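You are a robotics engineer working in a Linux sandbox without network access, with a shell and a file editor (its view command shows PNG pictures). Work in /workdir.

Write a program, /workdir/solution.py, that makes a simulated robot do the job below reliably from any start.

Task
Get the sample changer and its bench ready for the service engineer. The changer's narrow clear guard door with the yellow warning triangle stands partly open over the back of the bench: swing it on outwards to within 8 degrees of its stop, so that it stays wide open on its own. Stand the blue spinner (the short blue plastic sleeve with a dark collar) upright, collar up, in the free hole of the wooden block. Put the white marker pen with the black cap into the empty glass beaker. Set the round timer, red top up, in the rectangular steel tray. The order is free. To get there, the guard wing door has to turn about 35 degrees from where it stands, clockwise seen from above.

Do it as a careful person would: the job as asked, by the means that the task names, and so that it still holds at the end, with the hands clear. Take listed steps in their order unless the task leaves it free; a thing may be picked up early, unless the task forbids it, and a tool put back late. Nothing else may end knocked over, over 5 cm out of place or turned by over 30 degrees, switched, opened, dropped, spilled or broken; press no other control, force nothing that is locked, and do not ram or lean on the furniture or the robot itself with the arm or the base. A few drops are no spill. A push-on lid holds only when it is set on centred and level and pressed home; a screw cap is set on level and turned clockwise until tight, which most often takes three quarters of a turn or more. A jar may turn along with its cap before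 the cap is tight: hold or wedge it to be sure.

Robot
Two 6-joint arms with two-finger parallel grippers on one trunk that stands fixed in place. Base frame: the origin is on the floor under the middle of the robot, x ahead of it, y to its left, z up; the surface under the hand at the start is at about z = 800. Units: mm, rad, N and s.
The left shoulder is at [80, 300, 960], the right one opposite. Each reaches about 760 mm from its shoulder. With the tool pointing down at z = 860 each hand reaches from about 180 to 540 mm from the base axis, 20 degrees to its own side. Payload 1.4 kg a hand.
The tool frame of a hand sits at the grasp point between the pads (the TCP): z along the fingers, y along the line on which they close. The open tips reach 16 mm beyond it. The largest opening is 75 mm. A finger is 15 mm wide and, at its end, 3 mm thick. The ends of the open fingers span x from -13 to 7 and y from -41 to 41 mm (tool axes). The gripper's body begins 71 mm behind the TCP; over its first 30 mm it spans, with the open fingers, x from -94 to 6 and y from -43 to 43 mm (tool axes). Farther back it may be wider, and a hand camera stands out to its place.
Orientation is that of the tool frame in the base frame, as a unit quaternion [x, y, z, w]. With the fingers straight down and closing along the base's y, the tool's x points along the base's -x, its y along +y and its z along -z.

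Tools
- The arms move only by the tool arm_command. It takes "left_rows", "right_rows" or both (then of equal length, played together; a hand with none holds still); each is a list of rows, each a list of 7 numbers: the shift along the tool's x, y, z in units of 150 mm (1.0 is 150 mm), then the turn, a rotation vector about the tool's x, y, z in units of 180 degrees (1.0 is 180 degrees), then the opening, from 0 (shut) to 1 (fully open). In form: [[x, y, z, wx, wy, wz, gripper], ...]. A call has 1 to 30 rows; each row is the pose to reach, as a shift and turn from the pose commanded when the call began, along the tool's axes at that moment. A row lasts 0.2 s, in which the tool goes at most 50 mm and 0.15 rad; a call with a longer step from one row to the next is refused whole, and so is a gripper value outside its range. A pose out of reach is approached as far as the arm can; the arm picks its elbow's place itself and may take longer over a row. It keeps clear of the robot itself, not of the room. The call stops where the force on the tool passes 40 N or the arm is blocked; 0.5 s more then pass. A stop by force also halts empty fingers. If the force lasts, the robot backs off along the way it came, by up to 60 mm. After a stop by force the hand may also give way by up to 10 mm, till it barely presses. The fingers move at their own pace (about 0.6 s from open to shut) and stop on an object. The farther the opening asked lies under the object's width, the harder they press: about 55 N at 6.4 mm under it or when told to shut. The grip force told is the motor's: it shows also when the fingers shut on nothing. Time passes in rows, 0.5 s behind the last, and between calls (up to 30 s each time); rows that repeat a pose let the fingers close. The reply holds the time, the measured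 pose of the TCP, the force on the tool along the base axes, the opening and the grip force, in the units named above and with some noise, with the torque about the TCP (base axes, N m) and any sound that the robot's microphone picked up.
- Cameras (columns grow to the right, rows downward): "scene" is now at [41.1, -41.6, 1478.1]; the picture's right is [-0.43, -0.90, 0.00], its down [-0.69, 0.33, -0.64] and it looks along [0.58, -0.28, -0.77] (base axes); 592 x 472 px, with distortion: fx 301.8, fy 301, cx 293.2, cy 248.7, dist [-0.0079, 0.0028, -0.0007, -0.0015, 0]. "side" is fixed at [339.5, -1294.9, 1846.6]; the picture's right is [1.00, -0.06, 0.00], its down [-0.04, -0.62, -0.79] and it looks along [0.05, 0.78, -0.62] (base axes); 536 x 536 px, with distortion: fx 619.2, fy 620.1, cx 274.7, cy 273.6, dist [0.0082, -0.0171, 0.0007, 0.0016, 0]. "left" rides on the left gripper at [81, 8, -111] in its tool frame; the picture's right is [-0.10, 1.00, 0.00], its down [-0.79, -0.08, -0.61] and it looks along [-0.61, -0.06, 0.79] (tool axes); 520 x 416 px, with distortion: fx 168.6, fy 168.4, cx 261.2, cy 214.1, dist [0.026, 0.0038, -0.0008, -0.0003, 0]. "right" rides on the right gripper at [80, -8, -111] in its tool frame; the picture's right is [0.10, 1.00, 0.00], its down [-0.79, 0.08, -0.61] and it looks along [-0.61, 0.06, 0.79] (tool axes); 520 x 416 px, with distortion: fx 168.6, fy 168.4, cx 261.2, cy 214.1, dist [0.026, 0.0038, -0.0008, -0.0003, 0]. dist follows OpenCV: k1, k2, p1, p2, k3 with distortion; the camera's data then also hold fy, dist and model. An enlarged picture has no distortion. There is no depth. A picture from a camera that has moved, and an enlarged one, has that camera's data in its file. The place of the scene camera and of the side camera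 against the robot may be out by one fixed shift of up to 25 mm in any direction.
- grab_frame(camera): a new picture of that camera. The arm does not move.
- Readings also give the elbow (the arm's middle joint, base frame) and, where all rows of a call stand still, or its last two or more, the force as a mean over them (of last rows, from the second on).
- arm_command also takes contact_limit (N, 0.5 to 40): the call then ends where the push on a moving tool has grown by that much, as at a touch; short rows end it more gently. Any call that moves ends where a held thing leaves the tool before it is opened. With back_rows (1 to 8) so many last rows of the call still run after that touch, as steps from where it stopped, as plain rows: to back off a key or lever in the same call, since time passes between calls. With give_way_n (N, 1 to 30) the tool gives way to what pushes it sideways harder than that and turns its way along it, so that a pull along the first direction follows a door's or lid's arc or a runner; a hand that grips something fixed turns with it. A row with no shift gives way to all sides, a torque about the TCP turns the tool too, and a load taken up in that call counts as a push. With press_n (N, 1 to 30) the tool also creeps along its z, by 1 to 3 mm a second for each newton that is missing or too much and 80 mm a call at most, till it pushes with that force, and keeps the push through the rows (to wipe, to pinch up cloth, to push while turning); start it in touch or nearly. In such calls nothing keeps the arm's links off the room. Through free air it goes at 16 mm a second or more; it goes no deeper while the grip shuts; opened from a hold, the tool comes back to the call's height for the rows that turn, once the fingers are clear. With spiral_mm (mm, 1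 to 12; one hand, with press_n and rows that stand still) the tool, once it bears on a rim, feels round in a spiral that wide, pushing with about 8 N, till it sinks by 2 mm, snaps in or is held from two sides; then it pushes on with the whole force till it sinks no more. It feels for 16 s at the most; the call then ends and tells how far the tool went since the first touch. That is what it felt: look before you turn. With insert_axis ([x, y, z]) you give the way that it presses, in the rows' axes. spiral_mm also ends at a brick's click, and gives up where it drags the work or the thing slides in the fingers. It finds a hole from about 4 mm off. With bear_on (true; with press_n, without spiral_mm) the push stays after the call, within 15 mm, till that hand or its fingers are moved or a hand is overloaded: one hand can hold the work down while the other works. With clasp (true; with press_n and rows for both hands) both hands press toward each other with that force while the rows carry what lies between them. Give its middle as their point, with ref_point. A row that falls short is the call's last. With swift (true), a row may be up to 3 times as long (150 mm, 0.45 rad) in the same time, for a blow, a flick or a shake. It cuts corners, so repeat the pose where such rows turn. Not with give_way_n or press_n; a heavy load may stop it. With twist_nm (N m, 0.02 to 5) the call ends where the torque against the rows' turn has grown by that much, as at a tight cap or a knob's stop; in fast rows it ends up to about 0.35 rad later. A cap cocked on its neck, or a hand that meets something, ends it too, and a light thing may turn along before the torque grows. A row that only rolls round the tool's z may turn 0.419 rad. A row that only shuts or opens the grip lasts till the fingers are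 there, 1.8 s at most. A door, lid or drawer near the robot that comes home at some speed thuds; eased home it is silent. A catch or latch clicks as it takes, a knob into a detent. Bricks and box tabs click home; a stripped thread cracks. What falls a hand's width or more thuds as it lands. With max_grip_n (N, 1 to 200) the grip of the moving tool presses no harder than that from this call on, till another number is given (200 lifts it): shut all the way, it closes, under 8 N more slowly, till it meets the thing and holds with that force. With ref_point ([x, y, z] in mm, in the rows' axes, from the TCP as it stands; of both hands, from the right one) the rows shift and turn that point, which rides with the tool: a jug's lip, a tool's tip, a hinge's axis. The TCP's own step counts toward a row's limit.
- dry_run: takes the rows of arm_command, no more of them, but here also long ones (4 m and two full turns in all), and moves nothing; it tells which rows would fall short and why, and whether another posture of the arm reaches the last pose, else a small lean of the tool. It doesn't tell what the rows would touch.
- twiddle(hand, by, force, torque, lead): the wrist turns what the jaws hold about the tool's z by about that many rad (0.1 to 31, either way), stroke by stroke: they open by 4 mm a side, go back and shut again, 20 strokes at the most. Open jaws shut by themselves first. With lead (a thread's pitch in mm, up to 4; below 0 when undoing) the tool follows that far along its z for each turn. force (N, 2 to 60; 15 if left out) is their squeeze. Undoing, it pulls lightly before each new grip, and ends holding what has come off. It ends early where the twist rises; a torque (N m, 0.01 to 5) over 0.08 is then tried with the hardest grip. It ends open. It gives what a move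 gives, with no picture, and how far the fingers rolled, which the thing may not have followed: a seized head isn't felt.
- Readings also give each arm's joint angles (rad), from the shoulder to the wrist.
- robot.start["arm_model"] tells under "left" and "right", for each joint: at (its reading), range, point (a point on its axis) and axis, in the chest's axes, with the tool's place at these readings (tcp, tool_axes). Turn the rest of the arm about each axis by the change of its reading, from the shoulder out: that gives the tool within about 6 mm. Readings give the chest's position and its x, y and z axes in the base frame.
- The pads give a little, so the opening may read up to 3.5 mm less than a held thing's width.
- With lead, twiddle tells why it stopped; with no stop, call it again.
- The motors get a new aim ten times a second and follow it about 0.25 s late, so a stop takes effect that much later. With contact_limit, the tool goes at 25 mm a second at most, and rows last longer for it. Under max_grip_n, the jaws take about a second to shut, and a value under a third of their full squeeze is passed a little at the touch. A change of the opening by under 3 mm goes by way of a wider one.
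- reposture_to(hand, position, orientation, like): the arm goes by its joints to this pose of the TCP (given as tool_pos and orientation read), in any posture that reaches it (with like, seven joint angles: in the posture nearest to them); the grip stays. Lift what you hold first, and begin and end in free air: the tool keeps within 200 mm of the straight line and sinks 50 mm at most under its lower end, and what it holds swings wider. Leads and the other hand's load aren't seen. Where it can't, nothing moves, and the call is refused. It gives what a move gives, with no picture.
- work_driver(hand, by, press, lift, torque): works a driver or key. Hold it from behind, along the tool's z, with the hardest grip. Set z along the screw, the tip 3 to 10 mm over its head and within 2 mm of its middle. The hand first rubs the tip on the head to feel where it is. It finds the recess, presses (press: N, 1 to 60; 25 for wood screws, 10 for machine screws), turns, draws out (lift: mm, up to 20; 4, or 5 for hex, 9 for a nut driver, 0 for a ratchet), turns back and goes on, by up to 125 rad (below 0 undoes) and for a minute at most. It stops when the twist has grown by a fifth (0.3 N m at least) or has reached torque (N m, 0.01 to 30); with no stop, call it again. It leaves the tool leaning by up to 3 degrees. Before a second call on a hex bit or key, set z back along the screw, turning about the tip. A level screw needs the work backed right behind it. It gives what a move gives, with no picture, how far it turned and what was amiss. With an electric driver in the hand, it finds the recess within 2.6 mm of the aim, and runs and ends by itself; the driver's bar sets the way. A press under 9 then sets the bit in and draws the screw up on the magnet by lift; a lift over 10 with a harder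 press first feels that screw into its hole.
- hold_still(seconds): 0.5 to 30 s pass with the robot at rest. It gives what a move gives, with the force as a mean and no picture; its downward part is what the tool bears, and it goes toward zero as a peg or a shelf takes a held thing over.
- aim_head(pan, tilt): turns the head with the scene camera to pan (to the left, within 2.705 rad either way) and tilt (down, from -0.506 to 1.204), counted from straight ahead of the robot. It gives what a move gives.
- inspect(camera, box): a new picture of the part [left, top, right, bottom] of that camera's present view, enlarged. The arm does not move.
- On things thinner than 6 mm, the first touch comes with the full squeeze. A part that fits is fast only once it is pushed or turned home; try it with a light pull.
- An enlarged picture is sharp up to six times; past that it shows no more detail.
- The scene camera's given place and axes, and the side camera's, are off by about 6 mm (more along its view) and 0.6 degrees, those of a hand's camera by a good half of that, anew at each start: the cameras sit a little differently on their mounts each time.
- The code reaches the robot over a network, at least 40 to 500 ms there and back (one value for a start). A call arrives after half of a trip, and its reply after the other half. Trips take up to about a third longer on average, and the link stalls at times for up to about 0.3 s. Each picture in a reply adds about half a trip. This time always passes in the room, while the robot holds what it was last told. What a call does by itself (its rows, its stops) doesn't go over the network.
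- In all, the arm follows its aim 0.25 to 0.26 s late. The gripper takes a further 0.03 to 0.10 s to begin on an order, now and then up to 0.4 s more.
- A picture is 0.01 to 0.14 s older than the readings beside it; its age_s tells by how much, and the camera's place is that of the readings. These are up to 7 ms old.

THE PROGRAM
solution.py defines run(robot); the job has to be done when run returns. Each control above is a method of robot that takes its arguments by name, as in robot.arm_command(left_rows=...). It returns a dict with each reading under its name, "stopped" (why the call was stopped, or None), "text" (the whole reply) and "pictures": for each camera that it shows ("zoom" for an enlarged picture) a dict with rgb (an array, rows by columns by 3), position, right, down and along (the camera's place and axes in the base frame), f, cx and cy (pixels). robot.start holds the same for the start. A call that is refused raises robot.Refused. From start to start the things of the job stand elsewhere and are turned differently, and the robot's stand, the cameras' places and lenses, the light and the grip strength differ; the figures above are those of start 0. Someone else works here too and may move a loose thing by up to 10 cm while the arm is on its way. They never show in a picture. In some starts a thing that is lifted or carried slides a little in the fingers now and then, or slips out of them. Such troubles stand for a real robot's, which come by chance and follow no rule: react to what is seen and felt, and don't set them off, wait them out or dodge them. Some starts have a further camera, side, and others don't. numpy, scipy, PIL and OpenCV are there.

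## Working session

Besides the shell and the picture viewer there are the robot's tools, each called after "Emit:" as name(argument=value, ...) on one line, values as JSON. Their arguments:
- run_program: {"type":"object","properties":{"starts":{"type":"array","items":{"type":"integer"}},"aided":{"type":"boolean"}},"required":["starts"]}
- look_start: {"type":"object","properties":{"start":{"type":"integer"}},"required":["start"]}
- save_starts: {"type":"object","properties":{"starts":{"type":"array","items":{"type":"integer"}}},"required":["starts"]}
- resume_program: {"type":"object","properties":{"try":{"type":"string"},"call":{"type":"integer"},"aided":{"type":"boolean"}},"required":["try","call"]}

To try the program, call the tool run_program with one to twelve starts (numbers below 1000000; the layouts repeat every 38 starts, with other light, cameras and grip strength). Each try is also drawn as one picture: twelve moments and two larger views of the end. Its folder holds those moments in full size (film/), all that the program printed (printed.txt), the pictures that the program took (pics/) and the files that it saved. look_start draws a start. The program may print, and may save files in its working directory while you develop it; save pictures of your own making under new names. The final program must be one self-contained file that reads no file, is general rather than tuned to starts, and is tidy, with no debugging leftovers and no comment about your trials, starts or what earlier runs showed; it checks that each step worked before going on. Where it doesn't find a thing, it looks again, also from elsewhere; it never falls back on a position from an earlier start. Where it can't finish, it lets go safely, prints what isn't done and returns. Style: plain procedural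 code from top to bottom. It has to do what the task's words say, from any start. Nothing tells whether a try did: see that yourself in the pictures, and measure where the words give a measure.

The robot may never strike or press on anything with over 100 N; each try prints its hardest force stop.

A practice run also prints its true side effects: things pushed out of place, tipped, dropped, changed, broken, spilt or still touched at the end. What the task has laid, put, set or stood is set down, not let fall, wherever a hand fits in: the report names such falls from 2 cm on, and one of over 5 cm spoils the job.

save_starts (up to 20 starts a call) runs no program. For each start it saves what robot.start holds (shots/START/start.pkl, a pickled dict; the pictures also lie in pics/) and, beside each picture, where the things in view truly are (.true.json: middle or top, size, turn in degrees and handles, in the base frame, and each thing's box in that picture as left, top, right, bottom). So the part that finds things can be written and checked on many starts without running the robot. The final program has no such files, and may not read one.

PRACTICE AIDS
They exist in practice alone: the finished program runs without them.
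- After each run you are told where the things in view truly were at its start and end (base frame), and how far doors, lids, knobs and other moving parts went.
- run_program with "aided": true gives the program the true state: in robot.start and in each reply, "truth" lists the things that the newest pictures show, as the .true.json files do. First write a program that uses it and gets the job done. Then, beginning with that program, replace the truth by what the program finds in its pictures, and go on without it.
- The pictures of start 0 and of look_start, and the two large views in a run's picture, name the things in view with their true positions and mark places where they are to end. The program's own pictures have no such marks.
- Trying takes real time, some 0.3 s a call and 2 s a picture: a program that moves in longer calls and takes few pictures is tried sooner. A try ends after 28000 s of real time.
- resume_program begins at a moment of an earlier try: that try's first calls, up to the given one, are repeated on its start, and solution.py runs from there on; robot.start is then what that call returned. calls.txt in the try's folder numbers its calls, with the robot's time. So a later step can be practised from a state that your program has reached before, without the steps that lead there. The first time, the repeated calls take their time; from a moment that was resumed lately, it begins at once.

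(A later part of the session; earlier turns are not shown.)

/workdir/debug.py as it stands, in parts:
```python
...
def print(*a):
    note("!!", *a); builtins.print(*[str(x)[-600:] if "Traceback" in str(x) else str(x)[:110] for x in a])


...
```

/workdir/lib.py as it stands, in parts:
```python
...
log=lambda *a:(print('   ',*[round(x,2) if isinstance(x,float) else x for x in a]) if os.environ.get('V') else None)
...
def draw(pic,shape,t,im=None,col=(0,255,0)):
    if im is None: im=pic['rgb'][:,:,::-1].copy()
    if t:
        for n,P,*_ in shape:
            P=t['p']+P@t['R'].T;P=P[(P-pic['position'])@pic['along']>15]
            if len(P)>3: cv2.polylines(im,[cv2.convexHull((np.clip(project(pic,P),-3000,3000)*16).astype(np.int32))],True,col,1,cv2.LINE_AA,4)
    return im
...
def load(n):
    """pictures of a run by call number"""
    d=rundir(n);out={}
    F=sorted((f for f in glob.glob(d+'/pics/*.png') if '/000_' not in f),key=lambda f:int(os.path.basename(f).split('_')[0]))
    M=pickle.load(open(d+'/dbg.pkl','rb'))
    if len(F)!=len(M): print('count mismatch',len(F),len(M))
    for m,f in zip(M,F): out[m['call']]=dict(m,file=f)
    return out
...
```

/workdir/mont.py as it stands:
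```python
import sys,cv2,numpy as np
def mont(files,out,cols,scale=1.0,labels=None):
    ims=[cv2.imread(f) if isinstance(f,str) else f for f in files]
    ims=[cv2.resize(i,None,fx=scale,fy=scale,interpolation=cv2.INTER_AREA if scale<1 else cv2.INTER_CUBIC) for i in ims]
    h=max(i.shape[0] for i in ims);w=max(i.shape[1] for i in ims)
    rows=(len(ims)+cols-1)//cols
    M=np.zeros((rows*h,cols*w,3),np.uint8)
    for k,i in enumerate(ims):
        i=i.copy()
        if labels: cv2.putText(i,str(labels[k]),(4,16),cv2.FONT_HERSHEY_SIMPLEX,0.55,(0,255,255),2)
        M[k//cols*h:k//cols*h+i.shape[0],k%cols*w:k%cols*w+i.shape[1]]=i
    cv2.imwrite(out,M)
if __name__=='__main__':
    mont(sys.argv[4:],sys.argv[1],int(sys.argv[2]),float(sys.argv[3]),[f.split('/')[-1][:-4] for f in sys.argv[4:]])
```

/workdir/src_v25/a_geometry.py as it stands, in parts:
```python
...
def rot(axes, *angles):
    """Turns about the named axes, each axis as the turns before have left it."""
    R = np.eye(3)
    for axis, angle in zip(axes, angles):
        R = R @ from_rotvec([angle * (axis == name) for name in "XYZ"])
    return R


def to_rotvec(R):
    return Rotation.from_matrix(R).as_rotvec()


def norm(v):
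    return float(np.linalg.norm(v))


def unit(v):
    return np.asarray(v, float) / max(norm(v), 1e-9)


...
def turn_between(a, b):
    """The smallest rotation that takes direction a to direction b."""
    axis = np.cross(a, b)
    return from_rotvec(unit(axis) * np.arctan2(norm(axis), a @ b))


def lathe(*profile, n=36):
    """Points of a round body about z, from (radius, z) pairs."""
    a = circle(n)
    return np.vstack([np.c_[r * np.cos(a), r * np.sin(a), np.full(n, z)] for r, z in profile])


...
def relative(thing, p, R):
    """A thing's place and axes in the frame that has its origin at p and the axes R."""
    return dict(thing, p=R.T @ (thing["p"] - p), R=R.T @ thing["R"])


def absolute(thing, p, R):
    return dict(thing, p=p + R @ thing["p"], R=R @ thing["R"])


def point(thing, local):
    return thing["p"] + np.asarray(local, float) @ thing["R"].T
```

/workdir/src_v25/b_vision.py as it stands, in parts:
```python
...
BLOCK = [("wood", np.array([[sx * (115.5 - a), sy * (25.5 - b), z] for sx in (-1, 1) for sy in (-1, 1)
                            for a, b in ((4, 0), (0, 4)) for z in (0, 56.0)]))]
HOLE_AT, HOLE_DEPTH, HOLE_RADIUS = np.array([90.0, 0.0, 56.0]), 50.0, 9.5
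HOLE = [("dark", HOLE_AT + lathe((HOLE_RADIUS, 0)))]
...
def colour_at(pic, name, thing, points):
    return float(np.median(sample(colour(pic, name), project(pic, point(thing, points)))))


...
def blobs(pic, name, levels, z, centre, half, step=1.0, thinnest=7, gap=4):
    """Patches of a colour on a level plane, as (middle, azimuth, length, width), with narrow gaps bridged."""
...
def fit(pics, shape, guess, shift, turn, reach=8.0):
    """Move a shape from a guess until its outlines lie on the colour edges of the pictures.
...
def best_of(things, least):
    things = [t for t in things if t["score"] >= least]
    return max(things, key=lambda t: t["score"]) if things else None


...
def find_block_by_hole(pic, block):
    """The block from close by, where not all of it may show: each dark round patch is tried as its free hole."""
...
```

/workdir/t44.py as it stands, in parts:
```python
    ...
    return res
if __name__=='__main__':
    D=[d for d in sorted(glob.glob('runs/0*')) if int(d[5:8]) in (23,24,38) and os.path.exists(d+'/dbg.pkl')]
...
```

View /workdir/v/m.png

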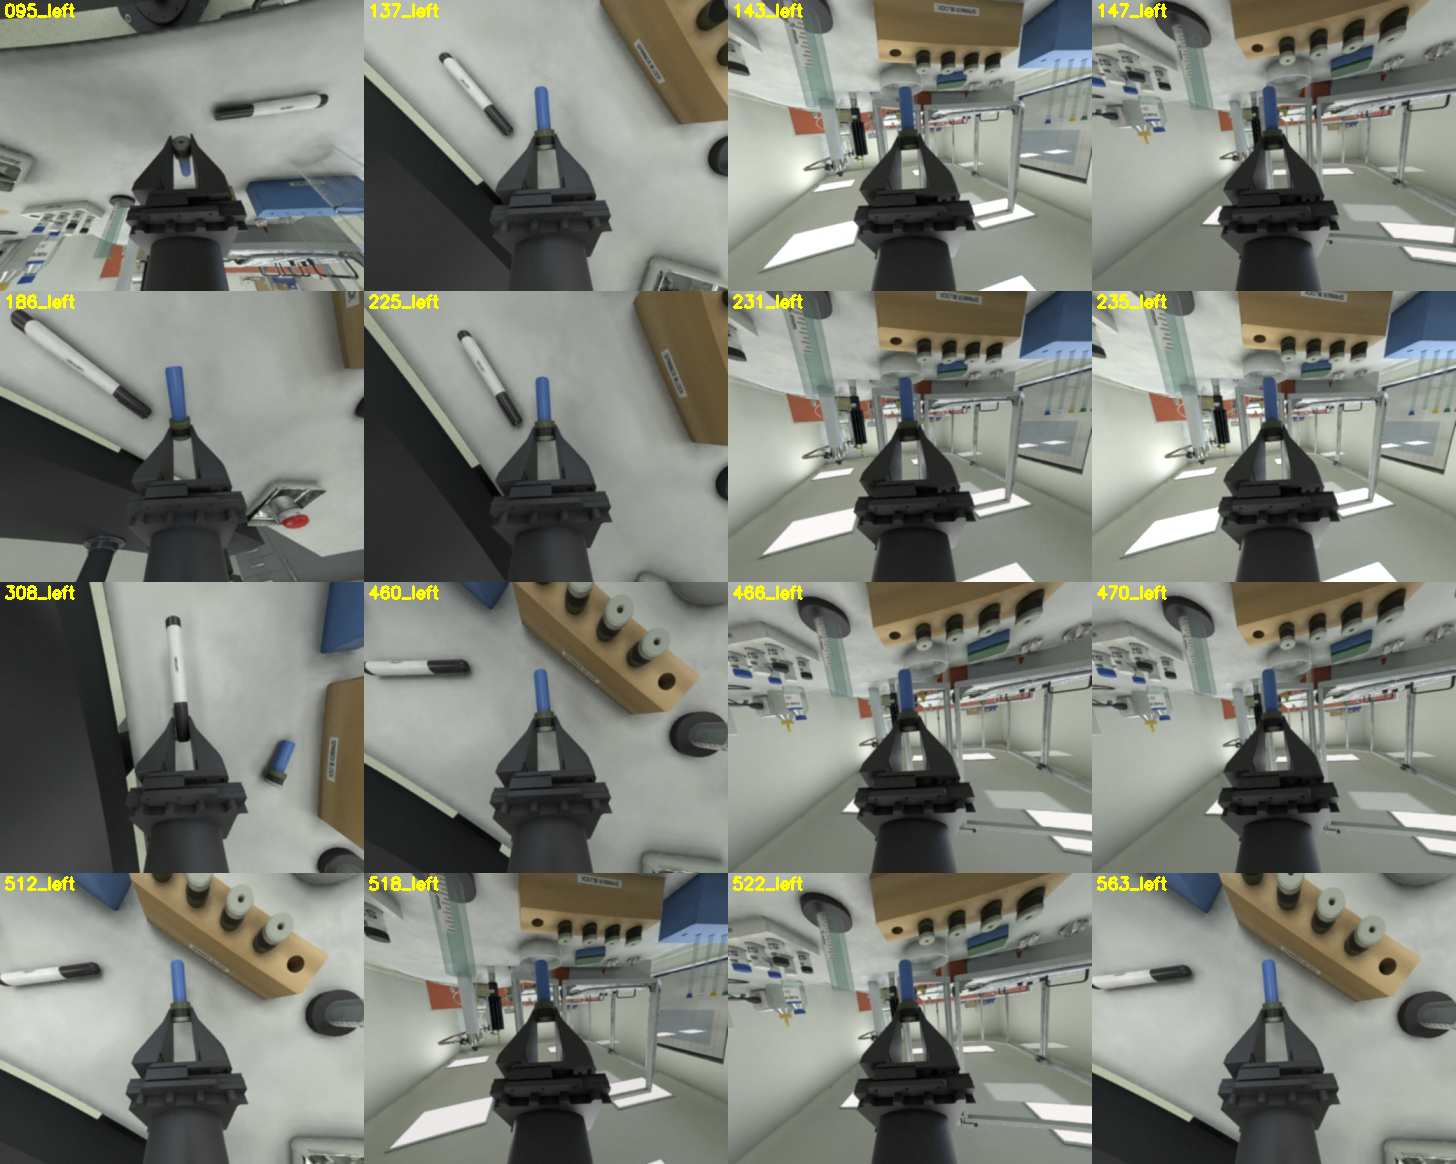

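```bash
cd /workdir; cat > t55.py <<'E'
from lib import *
def P(f,cam):
    p=json.load(open(f.replace('.png','.json')))
    for k in('position','right','down','along','dist'):
        if k in p:p[k]=np.array(p[k],float)
    p['camera']=cam;p['rgb']=cv2.imread(f)[:,:,::-1].copy();return p
if __name__=='__main__':
  block={'p':np.array([520,50,800.]),'R':rot('Z',-np.pi/2)}
  ims=[];lab=[]
  for k in (143,147,231,235,466,470,518,522,569,573,696,701,771):
    pic=P('runs/039_start1054/pics/%03d_left.png'%k,'left')
    hole, guesses = point(block, HOLE_AT), [block]
    bl=blobs(pic, "dark", (0.55, 0.7), hole[2], hole, 140)
    c=[(m,l,w,colour_at(pic, "wood", {"p": m, "R": np.eye(3)}, lathe((16, 0)))) for m,_,l,w in bl if norm(m-hole)<50]
    print(k,[(m-hole,round(l),round(w),round(x,2)) for m,l,w,x in c])
    for middle, _, length, width in bl:
        if width > 10 and length < 30 and colour_at(pic, "wood", {"p": middle, "R": np.eye(3)}, lathe((16, 0))) > 0.1:
            guesses += [dict(block, p=block["p"] + middle - hole + share * (pic["position"] - middle)) for share in (-0.1, 0.03, 0.15)]
    T=[fit([pic], BLOCK + HOLE, guess, 20, (0.05, 0.05, 0.15), reach=12) for guess in guesses]
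    print('   ',[(round(t['score'],2),round(fit([pic], HOLE, t, 0, 0)["score"],2)) for t in T], find_block_by_hole(pic,block) is not None)
    im=draw(pic,BLOCK+HOLE,best_of(T,0));ims.append(im[:160,180:460]);lab.append(k)
  mont(ims,'v/m.png',4,1.4,lab)
E
python3 t55.py
```

```text
143 [(array([-24.6,   6.9,   0. ]), 11, 9, 0.39)]
    [(np.float64(0.38), np.float64(0.35)), (np.float64(0.33), np.float64(0.57)), (np.float64(0.32), np.float64(0.62)), (np.float64(0.39), np.float64(0.77)), (np.float64(0.24), np.float64(0.4)), (np.float64(0.22), np.float64(0.42)), (np.float64(0.32), np.float64(0.58)), (np.float64(0.32), np.float64(0.55)), (np.float64(0.32), np.float64(0.62)), (np.float64(0.4), np.float64(0.77)), (np.float64(0.25), np.float64(0.45)), (np.float64(0.28), np.float64(0.63)), (np.float64(0.39), np.float64(0.72))] False
147 [(array([-27.7,  13.5,   0. ]), 11, 9, 0.39)]
    [(np.float64(0.09), np.float64(0.0)), (np.float64(0.4), np.float64(0.78)), (np.float64(0.43), np.float64(0.8)), (np.float64(0.42), np.float64(0.8)), (np.float64(0.38), np.float64(0.73)), (np.float64(0.39), np.float64(0.78)), (np.float64(0.4), np.float64(0.77)), (np.float64(0.32), np.float64(0.62)), (np.float64(0.38), np.float64(0.72)), (np.float64(0.35), np.float64(0.68)), (np.float64(0.38), np.float64(0.73)), (np.float64(0.42), np.float64(0.8)), (np.float64(0.42), np.float64(0.8)), (np.float64(0.38), np.float64(0.73)), (np.float64(0.4), np.float64(0.78)), (np.float64(0.38), np.float64(0.75)), (np.float64(0.31), np.float64(0.6)), (np.float64(0.37), np.float64(0.72)), (np.float64(0.34), np.float64(0.68))] False
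231 [(array([-25.6,   6.4,   0. ]), 11, 9, 0.39)]
    [(np.float64(0.37), np.float64(0.28)), (np.float64(0.31), np.float64(0.57)), (np.float64(0.34), np.float64(0.65)), (np.float64(0.42), np.float64(0.77)), (np.float64(0.31), np.float64(0.57)), (np.float64(0.34), np.float64(0.65)), (np.float64(0.43), np.float64(0.77)), (np.float64(0.26), np.float64(0.42)), (np.float64(0.3), np.float64(0.63)), (np.float64(0.37), np.float64(0.7)), (np.float64(0.18), np.float64(0.32)), (np.float64(0.29), np.float64(0.45)), (np.float64(0.34), np.float64(0.6))] False
235 [(array([-25.2,   6.6,   0. ]), 11, 9, 0.39)]
    [(np.float64(0.42), np.float64(0.33)), (np.float64(0.33), np.float64(0.58)), (np.float64(0.34), np.float64(0.62)), (np.float64(0.41), np.float64(0.77)), (np.float64(0.21), np.float64(0.37)), (np.float64(0.34), np.float64(0.63)), (np.float64(0.4), np.float64(0.67)), (np.float64(0.21), np.float64(0.43)), (np.float64(0.3), np.float64(0.45)), (np.float64(0.32), np.float64(0.57)), (np.float64(0.31), np.float64(0.58)), (np.float64(0.35), np.float64(0.62)), (np.float64(0.39), np.float64(0.72))] False
466 [(array([-27.1,  13.4,   0. ]), 11, 9, 0.38)]
    [(np.float64(0.07), np.float64(0.0)), (np.float64(0.38), np.float64(0.75)), (np.float64(0.42), np.float64(0.78)), (np.float64(0.42), np.float64(0.78)), (np.float64(0.39), np.float64(0.75)), (np.float64(0.4), np.float64(0.78)), (np.float64(0.39), np.float64(0.75)), (np.float64(0.37), np.float64(0.73)), (np.float64(0.4), np.float64(0.78)), (np.float64(0.36), np.float64(0.7)), (np.float64(0.36), np.float64(0.73)), (np.float64(0.42), np.float64(0.8)), (np.float64(0.43), np.float64(0.8)), (np.float64(0.39), np.float64(0.75)), (np.float64(0.39), np.float64(0.78)), (np.float64(0.39), np.float64(0.77)), (np.float64(0.32), np.float64(0.67)), (np.float64(0.4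), np.float64(0.78)), (np.float64(0.35), np.float64(0.68))] False
470 [(array([-26.9,  13.2,   0. ]), 12, 10, 0.38)]
    [(np.float64(0.07), np.float64(0.0)), (np.float64(0.39), np.float64(0.77)), (np.float64(0.4), np.float64(0.77)), (np.float64(0.42), np.float64(0.82)), (np.float64(0.39), np.float64(0.78)), (np.float64(0.4), np.float64(0.78)), (np.float64(0.41), np.float64(0.8)), (np.float64(0.37), np.float64(0.72)), (np.float64(0.38), np.float64(0.75)), (np.float64(0.38), np.float64(0.75)), (np.float64(0.4), np.float64(0.77)), (np.float64(0.4), np.float64(0.77)), (np.float64(0.42), np.float64(0.82)), (np.float64(0.39), np.float64(0.77)), (np.float64(0.39), np.float64(0.78)), (np.float64(0.4), np.float64(0.8)), (np.float64(0.31), np.float64(0.67)), (np.float64(0.38), np.float64(0.75)), (np.float64(0.38), np.float64(0.77))] False
518 [(array([-23.1,   6.9,   0. ]), 12, 9, 0.4)]
    [(np.float64(0.4), np.float64(0.42)), (np.float64(0.32), np.float64(0.55)), (np.float64(0.33), np.float64(0.6)), (np.float64(0.39), np.float64(0.82)), (np.float64(0.21), np.float64(0.37)), (np.float64(0.25), np.float64(0.6)), (np.float64(0.42), np.float64(0.78)), (np.float64(0.32), np.float64(0.55)), (np.float64(0.32), np.float64(0.6)), (np.float64(0.43), np.float64(0.82)), (np.float64(0.3), np.float64(0.45)), (np.float64(0.25), np.float64(0.6)), (np.float64(0.42), np.float64(0.8)), (np.float64(0.29), np.float64(0.45)), (np.float64(0.21), np.float64(0.37)), (np.float64(0.38), np.float64(0.73))] False
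522 [(array([-27.3,  13.1,   0. ]), 11, 9, 0.37)]
    [(np.float64(0.08), np.float64(0.0)), (np.float64(0.4), np.float64(0.78)), (np.float64(0.42), np.float64(0.78)), (np.float64(0.43), np.float64(0.83)), (np.float64(0.4), np.float64(0.77)), (np.float64(0.42), np.float64(0.8)), (np.float64(0.42), np.float64(0.8)), (np.float64(0.32), np.float64(0.62)), (np.float64(0.4), np.float64(0.78)), (np.float64(0.34), np.float64(0.65)), (np.float64(0.37), np.float64(0.73)), (np.float64(0.42), np.float64(0.78)), (np.float64(0.43), np.float64(0.83)), (np.float64(0.4), np.float64(0.77)), (np.float64(0.42), np.float64(0.8)), (np.float64(0.42), np.float64(0.78)), (np.float64(0.31), np.float64(0.6)), (np.float64(0.4), np.float64(0.75)), (np.float64(0.33), np.float64(0.67))] False
569 [(array([-23.4,   6.5,   0. ]), 12, 9, 0.4)]
    [(np.float64(0.4), np.float64(0.37)), (np.float64(0.3), np.float64(0.53)), (np.float64(0.37), np.float64(0.58)), (np.float64(0.39), np.float64(0.82)), (np.float64(0.24), np.float64(0.38)), (np.float64(0.26), np.float64(0.63)), (np.float64(0.38), np.float64(0.72)), (np.float64(0.3), np.float64(0.53)), (np.float64(0.37), np.float64(0.58)), (np.float64(0.38), np.float64(0.82)), (np.float64(0.33), np.float64(0.47)), (np.float64(0.33), np.float64(0.6)), (np.float64(0.39), np.float64(0.72)), (np.float64(0.31), np.float64(0.48)), (np.float64(0.31), np.float64(0.62)), (np.float64(0.37), np.float64(0.7))] False
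573 [(array([-27.9,  13.5,   0. ]), 11, 9, 0.37)]
    [(np.float64(0.1), np.float64(0.05)), (np.float64(0.4), np.float64(0.78)), (np.float64(0.42), np.float64(0.8)), (np.float64(0.39), np.float64(0.78)), (np.float64(0.34), np.float64(0.7)), (np.float64(0.39), np.float64(0.78)), (np.float64(0.36), np.float64(0.7)), (np.float64(0.31), np.float64(0.6)), (np.float64(0.36), np.float64(0.7)), (np.float64(0.32), np.float64(0.62)), (np.float64(0.33), np.float64(0.67)), (np.float64(0.4), np.float64(0.8)), (np.float64(0.36), np.float64(0.7)), (np.float64(0.3), np.float64(0.58)), (np.float64(0.35), np.float64(0.68)), (np.float64(0.32), np.float64(0.65)), (np.float64(0.38), np.float64(0.77)), (np.float64(0.42), np.float64(0.8)), (np.float64(0.42), np.float64(0.78))] False
696 [(array([-23.1,   6.8,   0. ]), 11, 9, 0.4)]
    [(np.float64(0.38), np.float64(0.35)), (np.float64(0.35), np.float64(0.58)), (np.float64(0.34), np.float64(0.62)), (np.float64(0.39), np.float64(0.8)), (np.float64(0.18), np.float64(0.38)), (np.float64(0.27), np.float64(0.62)), (np.float64(0.39), np.float64(0.73)), (np.float64(0.21), np.float64(0.45)), (np.float64(0.27), np.float64(0.62)), (np.float64(0.4), np.float64(0.72)), (np.float64(0.17), np.float64(0.42)), (np.float64(0.21), np.float64(0.42)), (np.float64(0.38), np.float64(0.7)), (np.float64(0.35), np.float64(0.58)), (np.float64(0.35), np.float64(0.62)), (np.float64(0.45), np.float64(0.8))] False
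701 [(array([-28.4,  13.4,   0. ]), 11, 9, 0.37)]
    [(np.float64(0.11), np.float64(0.0)), (np.float64(0.4), np.float64(0.8)), (np.float64(0.42), np.float64(0.82)), (np.float64(0.42), np.float64(0.82)), (np.float64(0.38), np.float64(0.73)), (np.float64(0.41), np.float64(0.78)), (np.float64(0.38), np.float64(0.77)), (np.float64(0.31), np.float64(0.6)), (np.float64(0.36), np.float64(0.68)), (np.float64(0.35), np.float64(0.65)), (np.float64(0.33), np.float64(0.65)), (np.float64(0.42), np.float64(0.82)), (np.float64(0.42), np.float64(0.82)), (np.float64(0.38), np.float64(0.73)), (np.float64(0.4), np.float64(0.78)), (np.float64(0.38), np.float64(0.75)), (np.float64(0.31), np.float64(0.6)), (np.float64(0.35), np.float64(0.7)), (np.float64(0.32), np.float64(0.65))] False
771 [(array([-33.9, -21.2,   0. ]), 51, 31, -0.01), (array([-17.8,  17.7,   0. ]), 12, 11, 0.43), (array([-11.7, -15.7,   0. ]), 10, 7, -0.0)]
    [(np.float64(0.19), np.float64(0.17)), (np.float64(0.3), np.float64(0.57)), (np.float64(0.44), np.float64(0.67)), (np.float64(0.47), np.float64(0.68)), (np.float64(0.67), np.float64(0.93)), (np.float64(0.64), np.float64(0.88)), (np.float64(0.62), np.float64(0.82)), (np.float64(0.31), np.float64(0.57)), (np.float64(0.45), np.float64(0.65)), (np.float64(0.47), np.float64(0.67))] True
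```

View /workdir/v/m.png

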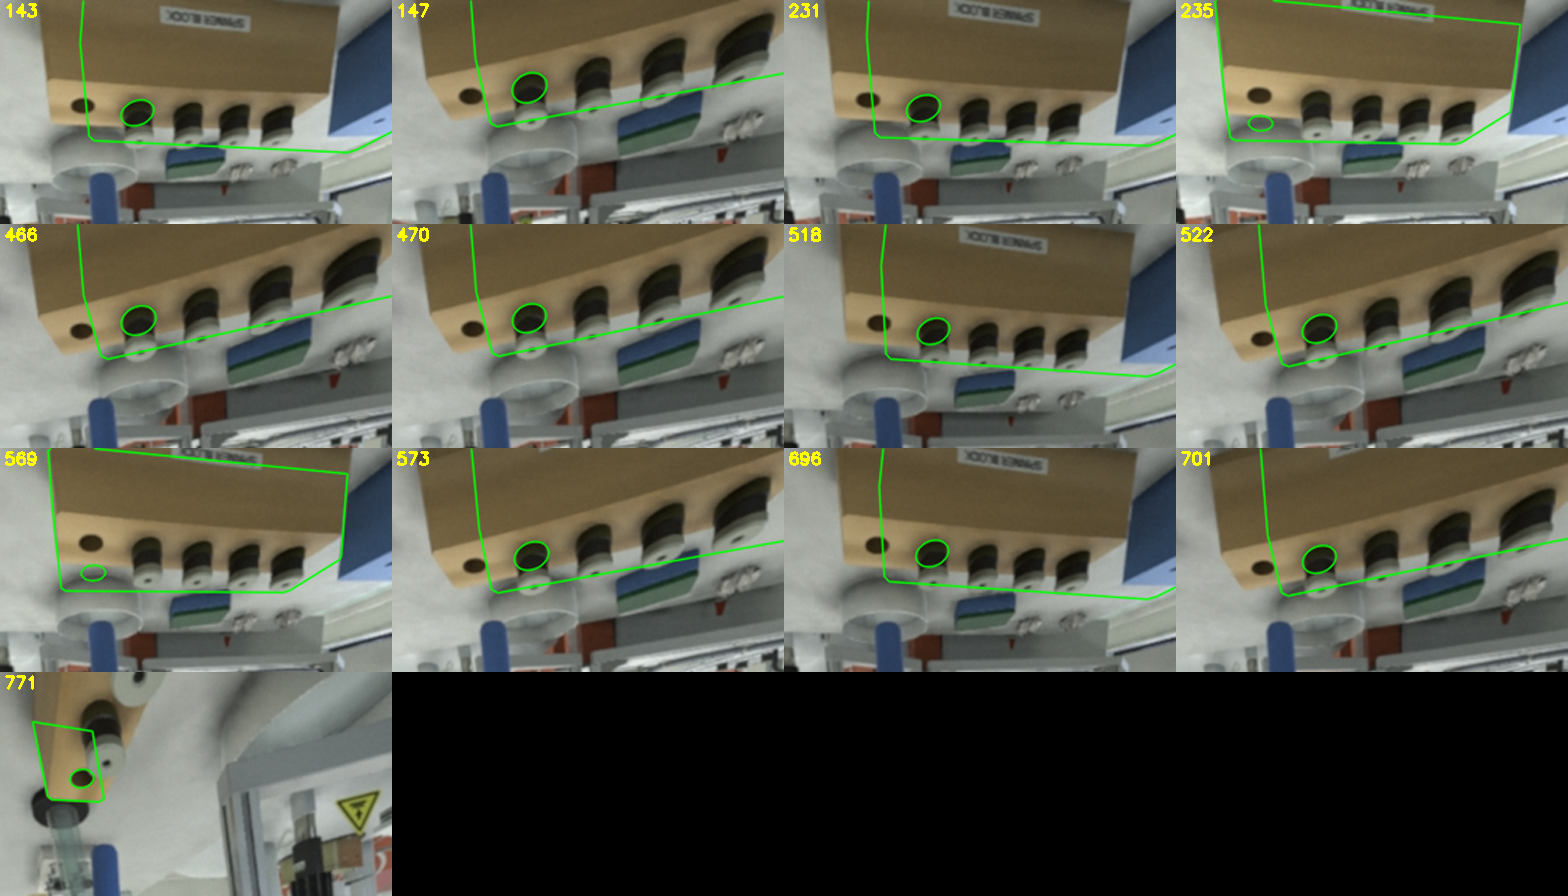

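```bash
cd /workdir; cat > t56.py <<'E'
from lib import *
from t55 import P
import multiprocessing as mp
def new(pic, block, thin=5, wmin=6, mode='both'):
    hole, eye, guesses = point(block, HOLE_AT), pic["position"], [block]
    for middle, _, length, width in blobs(pic, "dark", (0.55, 0.7), hole[2], hole, 140, thinnest=thin):
        if width > wmin and length < 30 and colour_at(pic, "wood", {"p": middle, "R": np.eye(3)}, lathe((16, 0))) > 0.1:
            if mode in('both','shift'):
                guesses += [dict(block, p=block["p"] + middle - hole + share * (eye - middle)) for share in (-0.1, 0.03, 0.15)]
            if mode in('both','turn'):
                R=turn_between(unit(hole-eye),unit(middle-eye))
                if norm(to_rotvec(R))<0.2: guesses.append(absolute(relative(block,eye,np.eye(3)),eye,R))
    things = [fit([pic], BLOCK + HOLE, guess, 20, (0.05, 0.05, 0.15), reach=12) for guess in guesses]
    return best_of([thing for thing in things if fit([pic], HOLE, thing, 0, 0)["score"] > 0.6], 0.5)
def cases():
    C=[]
    block={'p':np.array([520,50,800.]),'R':rot('Z',-np.pi/2)}
    for k in (143,147,231,235,466,470,518,522,569,573,696,701,771): C.append(('1054_%d'%k,dict(file='runs/039_start1054/pics/%03d_left.png'%k,shift=np.zeros(3),camera='left'),block))
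    for d in sorted(glob.glob('runs/0*')):
        if not(int(d[5:8])>=18 and os.path.exists(d+'/dbg.pkl')): continue
        n=int(d[5:8]),int(d.split('start')[1])
        try: M=load(n)
        except Exception: continue
        for l in open(d+'/log.txt'):
            if '] confirm block ' in l:
                k=int(l[1:].split()[0])
                if k in M and 'block' in M[k].get('things',{}): C.append(('%d_%d_%d'%(*n,k),M[k],M[k]['things']['block']))
    return C
def work(c):
    name,m,block=c;p=pic(m)
    return name,block,[find_block_by_hole(p,block),new(p,block,mode='shift'),new(p,block)]
if __name__=='__main__':
    with mp.Pool(6) as pool: R=pool.map(work,cases())
    pickle.dump(R,open('v/t56.pkl','wb'))
    for name,block,r in R:
        print(name,*['| %.2f d%s t%s'%(t['score'],point(t,HOLE_AT)-point(block,HOLE_AT),57.3*t['R'][:2,2]) if t else '| NONE' for t in r])
E
python3 t56.py 2>&1 | grep -v mismatch
```

```text
1054_143 | NONE | 0.88 d[  4.7  10.3 -20.8] t[4.8 0.4] | 0.88 d[  4.7  10.3 -20.8] t[4.8 0.4]
1054_147 | NONE | 0.78 d[  3.2   4.  -23. ] t[ 4.9 -0.2] | 0.78 d[  3.2   4.  -23. ] t[ 4.9 -0.2]
1054_231 | NONE | 0.88 d[  5.5  10.2 -21.9] t[4.8 0.4] | 0.88 d[  5.5  10.2 -21.9] t[4.8 0.4]
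1054_235 | NONE | 0.88 d[  4.8  10.1 -21.3] t[4.6 0.5] | 0.88 d[  4.8  10.1 -21.3] t[4.6 0.5]
1054_466 | NONE | 0.78 d[  2.1   4.4 -22.3] t[5.1 0.1] | 0.78 d[  2.1   4.4 -22.3] t[5.1 0.1]
1054_470 | NONE | 0.79 d[  1.9   4.6 -22.7] t[ 4.8 -0. ] | 0.79 d[  1.9   4.6 -22.7] t[ 4.8 -0. ]
1054_518 | NONE | 0.87 d[  3.6  11.1 -21.1] t[4.9 0.2] | 0.87 d[  3.6  11.1 -21.1] t[4.9 0.2]
1054_522 | NONE | 0.82 d[  2.6   5.  -22.4] t[ 5. -0.] | 0.82 d[  2.6   5.  -22.4] t[ 5. -0.]
1054_569 | NONE | 0.86 d[  3.8  10.6 -21.4] t[4.8 0.3] | 0.86 d[  3.8  10.6 -21.4] t[4.8 0.3]
1054_573 | NONE | 0.82 d[  2.7   4.9 -22.1] t[5.1 0.1] | 0.82 d[  2.7   4.9 -22.1] t[5.1 0.1]
1054_696 | NONE | 0.89 d[  3.6  10.7 -21.2] t[4.7 0.3] | 0.89 d[  3.6  10.7 -21.2] t[4.7 0.3]
1054_701 | NONE | 0.86 d[  2.    5.  -22.3] t[5.  0.1] | 0.86 d[  2.    5.  -22.3] t[5.  0.1]
1054_771 | 0.67 d[-14.8  -0.2 -11.7] t[5.5 1.1] | 0.67 d[-14.8  -0.2 -11.7] t[5.5 1.1] | 0.67 d[-14.8  -0.2 -11.7] t[5.5 1.1]
18_0_200 | 0.89 d[1.2 2.5 5.1] t[-0.5 -0.4] | 0.89 d[1.2 2.5 5.1] t[-0.5 -0.4] | 0.89 d[1.2 2.5 5.1] t[-0.5 -0.4]
18_13_183 | NONE | NONE | NONE
18_13_223 | 0.89 d[  8.5 -11.5   6.7] t[-2.9  1.8] | 0.89 d[  8.5 -11.5   6.7] t[-2.9  1.8] | 0.89 d[  8.5 -11.5   6.7] t[-2.9  1.8]
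18_2_138 | 0.65 d[ 6.1 -2.3 -0.1] t[2.5 1. ] | 0.62 d[ 7.1 -2.1 -0.9] t[2.1 1.2] | 0.62 d[ 7.1 -2.1 -0.9] t[2.1 1.2]
18_2_218 | 0.63 d[ 3.9 -2.3  1.6] t[2.4 1.4] | 0.63 d[ 3.9 -2.3  1.6] t[2.4 1.4] | 0.63 d[ 3.9 -2.3  1.6] t[2.4 1.4]
18_2_303 | 0.88 d[ 3.4 -3.4 14. ] t[-2.4 -2.5] | 0.88 d[ 3.4 -3.4 14. ] t[-2.4 -2.5] | 0.88 d[ 3.4 -3.4 14. ] t[-2.4 -2.5]
18_31_121 | 0.90 d[-3.9  6.   0.7] t[ 0.8 -1.6] | 0.91 d[-4.   5.9  0.8] t[ 0.8 -1.6] | 0.91 d[-4.   5.9  0.8] t[ 0.8 -1.6]
19_15_118 | 0.90 d[  4.9 -13.2   3.5] t[-2.3  2.3] | 0.90 d[  4.9 -13.2   3.5] t[-2.3  2.3] | 0.90 d[  4.9 -13.2   3.5] t[-2.3  2.3]
19_20_240 | 0.89 d[-2.6 -4.1  2.5] t[ 0.2 -0.1] | 0.89 d[-2.6 -4.1  2.5] t[ 0.2 -0.1] | 0.89 d[-2.6 -4.1  2.5] t[ 0.2 -0.1]
19_20_265 | 0.89 d[-2.8 -1.3  2.4] t[ 0.  -0.1] | 0.89 d[-2.8 -1.3  2.4] t[ 0.  -0.1] | 0.89 d[-2.8 -1.3  2.4] t[ 0.  -0.1]
19_20_291 | 0.89 d[2.6 0.9 2.8] t[ 0.2 -0.1] | 0.89 d[2.6 0.9 2.8] t[ 0.2 -0.1] | 0.89 d[2.6 0.9 2.8] t[ 0.2 -0.1]
19_25_134 | 0.91 d[ 5.3 -8.9  6. ] t[-2.1  0.9] | 0.91 d[ 5.3 -8.9  6. ] t[-2.1  0.9] | 0.91 d[ 5.3 -8.9  6. ] t[-2.1  0.9]
19_28_161 | 0.88 d[  5.2 -12.3 -18.9] t[4.1 0.4] | 0.88 d[  5.2 -12.3 -18.9] t[4.1 0.4] | 0.88 d[  5.2 -12.3 -18.9] t[4.1 0.4]
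19_32_222 | 0.90 d[-0.2  2.2  5.8] t[-0.1 -2.2] | 0.90 d[-0.2  2.2  5.8] t[-0.1 -2.2] | 0.90 d[-0.2  2.2  5.8] t[-0.1 -2.2]
19_34_205 | 0.80 d[12.  -3.1  7.4] t[-0.8 -0.2] | 0.80 d[12.  -3.1  7.4] t[-0.8 -0.2] | 0.80 d[12.  -3.1  7.4] t[-0.8 -0.2]
19_4_196 | 0.89 d[ 5.7  3.2 16.8] t[-3.9  3.4] | 0.89 d[ 5.7  3.2 16.8] t[-3.9  3.4] | 0.89 d[ 5.7  3.2 16.8] t[-3.9  3.4]
19_8_242 | 0.91 d[ 7.5 -5.7 11.6] t[-0.9 -2.5] | 0.91 d[ 7.5 -5.7 11.6] t[-0.9 -2.5] | 0.91 d[ 7.5 -5.7 11.6] t[-0.9 -2.5]
20_1_221 | 0.91 d[-3.   2.3 -5.1] t[0.5 1.2] | 0.91 d[-3.   2.3 -5.1] t[0.5 1.2] | 0.91 d[-3.   2.3 -5.1] t[0.5 1.2]
20_11_237 | 0.89 d[ 5.7 -2.9 20.8] t[-1.7 -4.4] | 0.89 d[ 5.7 -2.9 20.8] t[-1.7 -4.4] | 0.89 d[ 5.7 -2.9 20.8] t[-1.7 -4.4]
20_16_118 | 0.89 d[-0.6  8.9  6.1] t[ 0.6 -1.9] | 0.88 d[-0.6  8.9  6.1] t[ 0.6 -1.9] | 0.89 d[-0.7  8.9  6.1] t[ 0.5 -1.9]
20_22_341 | 0.91 d[ 8.1 -8.3  9.2] t[-2.9  0.8] | 0.91 d[ 8.1 -8.3  9.2] t[-2.9  0.8] | 0.91 d[ 8.1 -8.3  9.2] t[-2.9  0.8]
20_22_440 | 0.81 d[ -0.4 -18.4  17.5] t[-4.2  1.4] | 0.81 d[ -0.4 -18.4  17.6] t[-4.2  1.3] | 0.81 d[ -0.4 -18.4  17.6] t[-4.2  1.3]
20_29_270 | 0.89 d[  7.4 -10.4  11. ] t[-2.  -1.3] | 0.89 d[  7.4 -10.4  11. ] t[-2.  -1.3] | 0.89 d[  7.4 -10.4  11. ] t[-2.  -1.3]
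20_3_210 | 0.92 d[-11.6   8.6  -3.1] t[ 3.3 -2.2] | 0.92 d[-11.6   8.6  -3.1] t[ 3.3 -2.2] | 0.92 d[-11.6   8.6  -3.1] t[ 3.3 -2.2]
20_37_151 | 0.89 d[ 8.1 -7.1 10.9] t[-2.6 -0.7] | 0.89 d[ 8.1 -7.1 10.9] t[-2.6 -0.7] | 0.89 d[ 8.1 -7.1 10.9] t[-2.6 -0.7]
20_5_220 | 0.91 d[ 5.4 -0.7  6.2] t[-1.5 -0. ] | 0.91 d[ 5.4 -0.7  6.2] t[-1.5 -0. ] | 0.91 d[ 5.4 -0.7  6.2] t[-1.5 -0. ]
21_16_153 | 0.89 d[1.4 9.9 7.5] t[ 0.1 -2. ] | 0.89 d[1.4 9.9 7.5] t[ 0. -2.] | 0.89 d[1.4 9.9 7.5] t[ 0. -2.]
21_16_176 | 0.89 d[-0.4  8.   6.3] t[ 0.7 -1.8] | 0.89 d[-0.4  8.   6.3] t[ 0.7 -1.8] | 0.89 d[-0.4  8.   6.3] t[ 0.7 -1.8]
21_16_200 | 0.88 d[-0.5  6.9  7.1] t[ 0.6 -1.8] | 0.88 d[-0.5  6.9  7.1] t[ 0.6 -1.8] | 0.88 d[-0.5  6.9  7.1] t[ 0.6 -1.8]
21_16_222 | 0.86 d[-0.4  6.5  6.7] t[ 0.6 -1.8] | 0.86 d[-0.4  6.5  6.7] t[ 0.6 -1.8] | 0.87 d[-0.5  6.5  6.7] t[ 0.5 -1.8]
21_29_277 | 0.89 d[ 9.7 -9.8 10.4] t[-1.8 -1.4] | 0.89 d[ 9.7 -9.8 10.4] t[-1.8 -1.4] | 0.89 d[ 9.7 -9.8 10.4] t[-1.8 -1.4]
22_10_140 | 0.91 d[ 0.1 -1.2  5.7] t[-0. -2.] | 0.91 d[ 0.1 -1.2  5.7] t[-0. -2.] | 0.91 d[ 0.1 -1.2  5.7] t[-0. -2.]
22_19_139 | 0.89 d[ 6.5 -6.3 17.9] t[-2.4 -2.5] | 0.89 d[ 6.5 -6.3 17.9] t[-2.4 -2.5] | 0.89 d[ 6.5 -6.3 17.9] t[-2.4 -2.5]
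22_23_149 | 0.87 d[ 7.2 -6.6  3.4] t[-2.   1.4] | 0.87 d[ 7.2 -6.6  3.4] t[-2.   1.4] | 0.87 d[ 7.2 -6.6  3.4] t[-2.   1.4]
22_27_139 | 0.92 d[ 4.4 -5.8  2.4] t[-1.4  1.6] | 0.92 d[ 4.4 -5.8  2.4] t[-1.4  1.6] | 0.92 d[ 4.4 -5.8  2.4] t[-1.4  1.6]
22_31_117 | 0.90 d[-4.4  3.5  0.1] t[ 0.8 -1.5] | 0.90 d[-4.4  3.5  0.1] t[ 0.8 -1.5] | 0.90 d[-4.4  3.5  0.1] t[ 0.8 -1.5]
22_34_120 | 0.92 d[ 6.8 -6.9 10.4] t[-2.1 -0.6] | 0.92 d[ 6.8 -6.9 10.4] t[-2.1 -0.6] | 0.92 d[ 6.8 -6.9 10.4] t[-2.1 -0.6]
22_4_124 | 0.90 d[ 9.4 -7.   7.7] t[-2.8  1. ] | 0.90 d[ 9.4 -7.   7.7] t[-2.8  1. ] | 0.90 d[ 9.4 -7.   7.7] t[-2.8  1. ]
22_6_472 | 0.87 d[ 10.6 -16.3  23.4] t[-5.2  0.5] | 0.87 d[ 10.6 -16.3  23.4] t[-5.2  0.5] | 0.87 d[ 10.6 -16.3  23.4] t[-5.2  0.5]
22_6_494 | 0.89 d[ 11.6 -16.5  23.3] t[-5.4  0.6] | 0.89 d[ 11.6 -16.5  23.3] t[-5.3  0.6] | 0.89 d[ 11.6 -16.5  23.3] t[-5.3  0.6]
22_6_518 | 0.89 d[ 15.  -15.6  23.5] t[-5.1  0.5] | 0.89 d[ 15.  -15.6  23.5] t[-5.1  0.5] | 0.89 d[ 15.  -15.6  23.5] t[-5.1  0.5]
23_12_123 | 0.91 d[  7.8 -12.9   9.6] t[-3.3  2.2] | 0.91 d[  7.8 -12.9   9.6] t[-3.3  2.2] | 0.91 d[  7.8 -12.9   9.6] t[-3.3  2.2]
23_14_115 | 0.89 d[-1.2 -3.5 -5.2] t[0.4 1.4] | 0.89 d[-1.2 -3.5 -5.2] t[0.4 1.4] | 0.89 d[-1.  -3.3 -5.4] t[0.4 1.5]
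23_17_130 | 0.93 d[ 5.9 -1.1 12.3] t[-0.3 -4. ] | 0.93 d[ 5.9 -1.1 12.3] t[-0.3 -4. ] | 0.93 d[ 5.9 -1.1 12.3] t[-0.3 -4. ]
23_21_114 | 0.90 d[  6.6 -11.   15.3] t[-3.  -0.2] | 0.90 d[  6.6 -11.   15.3] t[-3.  -0.2] | 0.90 d[  6.4 -11.   15.4] t[-3.3 -0.1]
23_24_119 | 0.91 d[-1.  -3.7  0.8] t[ 0.2 -0.5] | 0.91 d[-1.  -3.7  0.8] t[ 0.2 -0.5] | 0.91 d[-1.  -3.7  0.8] t[ 0.2 -0.5]
23_26_129 | 0.88 d[-3.   1.4 12.4] t[-1.3 -2.6] | 0.88 d[-3.   1.4 12.4] t[-1.3 -2.6] | 0.88 d[-3.   1.4 12.4] t[-1.3 -2.6]
23_30_119 | 0.90 d[-7.9 10.4  1. ] t[ 2.8 -4. ] | 0.90 d[-7.9 10.4  1. ] t[ 2.8 -4. ] | 0.90 d[-7.9 10.4  1. ] t[ 2.8 -4. ]
23_33_136 | 0.92 d[ 8.  -9.8 12.8] t[-2.3 -1. ] | 0.92 d[ 8.  -9.8 12.8] t[-2.3 -1. ] | 0.92 d[ 8.  -9.8 12.8] t[-2.3 -1. ]
23_35_122 | 0.88 d[-12.9  16.7 -19. ] t[ 4.9 -0.3] | 0.88 d[-12.9  16.7 -19. ] t[ 4.9 -0.4] | 0.88 d[-12.9  16.7 -19. ] t[ 4.9 -0.4]
24_110_144 | 0.91 d[ 3.2 -5.3  9.5] t[-2.4 -0.2] | 0.91 d[ 3.2 -5.3  9.5] t[-2.4 -0.2] | 0.91 d[ 3.2 -5.3  9.5] t[-2.4 -0.2]
24_148_122 | 0.89 d[ 1.3 -9.9  9.6] t[-1.5  0.1] | 0.89 d[ 1.3 -9.9  9.6] t[-1.5  0.1] | 0.89 d[ 1.3 -9.9  9.6] t[-1.5  0.1]
24_183_134 | 0.90 d[-5.7  2.9 -2.2] t[ 1.3 -1.3] | 0.90 d[-5.7  2.9 -2.2] t[ 1.3 -1.3] | 0.90 d[-5.7  2.9 -2.2] t[ 1.3 -1.3]
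24_220_115 | 0.92 d[-7.3 11.6  0.5] t[ 3.  -4.1] | 0.92 d[-7.3 11.6  0.5] t[ 3.  -4.1] | 0.92 d[-7.3 11.6  0.5] t[ 3.  -4.1]
24_269_118 | 0.91 d[-4.4  6.  -5. ] t[ 3.3 -2.8] | 0.91 d[-4.4  6.  -5. ] t[ 3.3 -2.8] | 0.91 d[-4.4  6.  -5. ] t[ 3.3 -2.8]
24_309_134 | 0.92 d[3.2 0.4 5.2] t[-1.1 -0.2] | 0.92 d[3.2 0.4 5.2] t[-1.1 -0.2] | 0.92 d[3.2 0.4 5.2] t[-1.1 -0.2]
24_350_133 | 0.89 d[ 2.7  1.7 12.9] t[-1.3 -2.7] | 0.88 d[ 2.7  1.7 12.9] t[-1.3 -2.7] | 0.88 d[ 2.7  1.7 12.9] t[-1.3 -2.7]
24_391_110 | 0.89 d[0.5 2.7 0.2] t[ 1.7 -2.1] | 0.89 d[0.5 2.7 0.2] t[ 1.7 -2.1] | 0.89 d[0.5 2.7 0.2] t[ 1.7 -2.1]
24_433_117 | 0.93 d[  3.4 -12.5   2.5] t[-1.9  2.4] | 0.93 d[  3.4 -12.5   2.5] t[-1.9  2.4] | 0.93 d[  3.4 -12.5   2.5] t[-1.9  2.4]
24_44_135 | 0.88 d[ 11.4 -17.1  23.6] t[-4.8  0.2] | 0.88 d[ 11.4 -17.2  23.6] t[-4.8  0.2] | 0.88 d[ 11.4 -17.2  23.6] t[-4.8  0.2]
24_471_114 | 0.90 d[  4.9 -12.7   3. ] t[-2.   2.2] | 0.88 d[  4.8 -12.8   3.1] t[-2.   2.2] | 0.89 d[  4.8 -12.7   3. ] t[-2.   2.2]
24_99_207 | 0.91 d[ 7.9 -6.7  6.6] t[-2.2  0.4] | 0.91 d[ 7.9 -6.7  6.6] t[-2.2  0.4] | 0.91 d[ 7.9 -6.7  6.6] t[-2.2  0.4]
33_1037_182 | NONE | NONE | NONE
38_1038_123 | 0.89 d[  9.2 -15.3   9.1] t[-4.4  2.2] | 0.89 d[  9.2 -15.3   9.1] t[-4.4  2.2] | 0.89 d[  9.2 -15.3   9.1] t[-4.4  2.2]
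38_1039_133 | 0.92 d[ 9.1 -9.4  6.6] t[-3.   1.7] | 0.92 d[ 9.1 -9.4  6.6] t[-3.   1.7] | 0.92 d[ 9.1 -9.4  6.6] t[-3.   1.7]
38_1040_115 | 0.89 d[-1.7  1.7 -7.6] t[1.6 1. ] | 0.89 d[-1.7  1.7 -7.6] t[1.6 1. ] | 0.89 d[-1.7  1.7 -7.6] t[1.6 1. ]
38_1041_119 | 0.91 d[  4.4 -13.    1.9] t[-2.5  2.1] | 0.91 d[  4.4 -13.    1.9] t[-2.5  2.1] | 0.91 d[  4.4 -13.    1.9] t[-2.5  2.1]
38_1042_134 | 0.92 d[ 4.5 -3.8 12. ] t[-1.4 -2.2] | 0.92 d[ 4.5 -3.8 12. ] t[-1.4 -2.2] | 0.93 d[ 4.3 -3.8 12.1] t[-1.7 -2.2]
38_1043_118 | 0.90 d[ 6.8 -2.3 13.6] t[-0.7 -4.1] | 0.90 d[ 6.8 -2.3 13.6] t[-0.7 -4.1] | 0.90 d[ 6.8 -2.3 13.6] t[-0.7 -4.1]
38_1044_132 | 0.89 d[-1.1  1.5 -7.8] t[1.  1.6] | 0.89 d[-1.1  1.5 -7.8] t[1.  1.6] | 0.89 d[-1.1  1.5 -7.8] t[1.  1.6]
38_1045_112 | 0.89 d[ 6.9 -7.3 18.6] t[-2.4 -2.5] | 0.89 d[ 6.9 -7.3 18.6] t[-2.4 -2.5] | 0.89 d[ 6.9 -7.3 18.6] t[-2.4 -2.5]
38_1045_137 | 0.91 d[ 6.7 -5.8 18. ] t[-2.6 -2.2] | 0.91 d[ 6.7 -5.8 18. ] t[-2.6 -2.2] | 0.91 d[ 6.7 -5.8 18. ] t[-2.6 -2.2]
38_1046_118 | 0.63 d[  5.1 -10.8   0.6] t[-0.1 -0.5] | 0.63 d[  5.1 -10.8   0.6] t[-0.1 -0.5] | 0.63 d[  5.1 -10.8   0.6] t[-0.1 -0.5]
38_1046_141 | 0.62 d[  3.8 -12.8   0.7] t[0.1 0.4] | 0.62 d[  3.9 -12.8   0.7] t[0.1 0.5] | 0.62 d[  3.9 -12.8   0.7] t[0.1 0.5]
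38_1046_163 | 0.65 d[  4.3 -13.2   0.5] t[-0.3 -0.3] | 0.65 d[  4.3 -13.2   0.5] t[-0.3 -0.3] | 0.65 d[  4.3 -13.2   0.5] t[-0.3 -0.3]
38_1047_167 | 0.90 d[ 9.4 -9.5 14. ] t[-2.9 -0.3] | 0.90 d[ 9.4 -9.5 14. ] t[-2.9 -0.3] | 0.90 d[ 9.4 -9.5 14. ] t[-2.9 -0.3]
38_1048_119 | 0.76 d[ 6.1  4.5 17.4] t[-3.6  0.4] | 0.76 d[ 6.1  4.5 17.4] t[-3.6  0.4] | 0.78 d[ 5.1  4.3 18. ] t[-4.3  0.6]
38_1049_130 | 0.90 d[ 9.5 -8.8  6.4] t[-2.   0.7] | 0.90 d[ 9.5 -8.8  6.4] t[-2.   0.7] | 0.90 d[ 9.5 -8.8  6.4] t[-2.   0.7]
38_1049_153 | 0.89 d[10.3 -9.4  5.8] t[-2.3  0.7] | 0.89 d[10.3 -9.4  5.8] t[-2.3  0.7] | 0.89 d[10.3 -9.4  5.8] t[-2.3  0.7]
```

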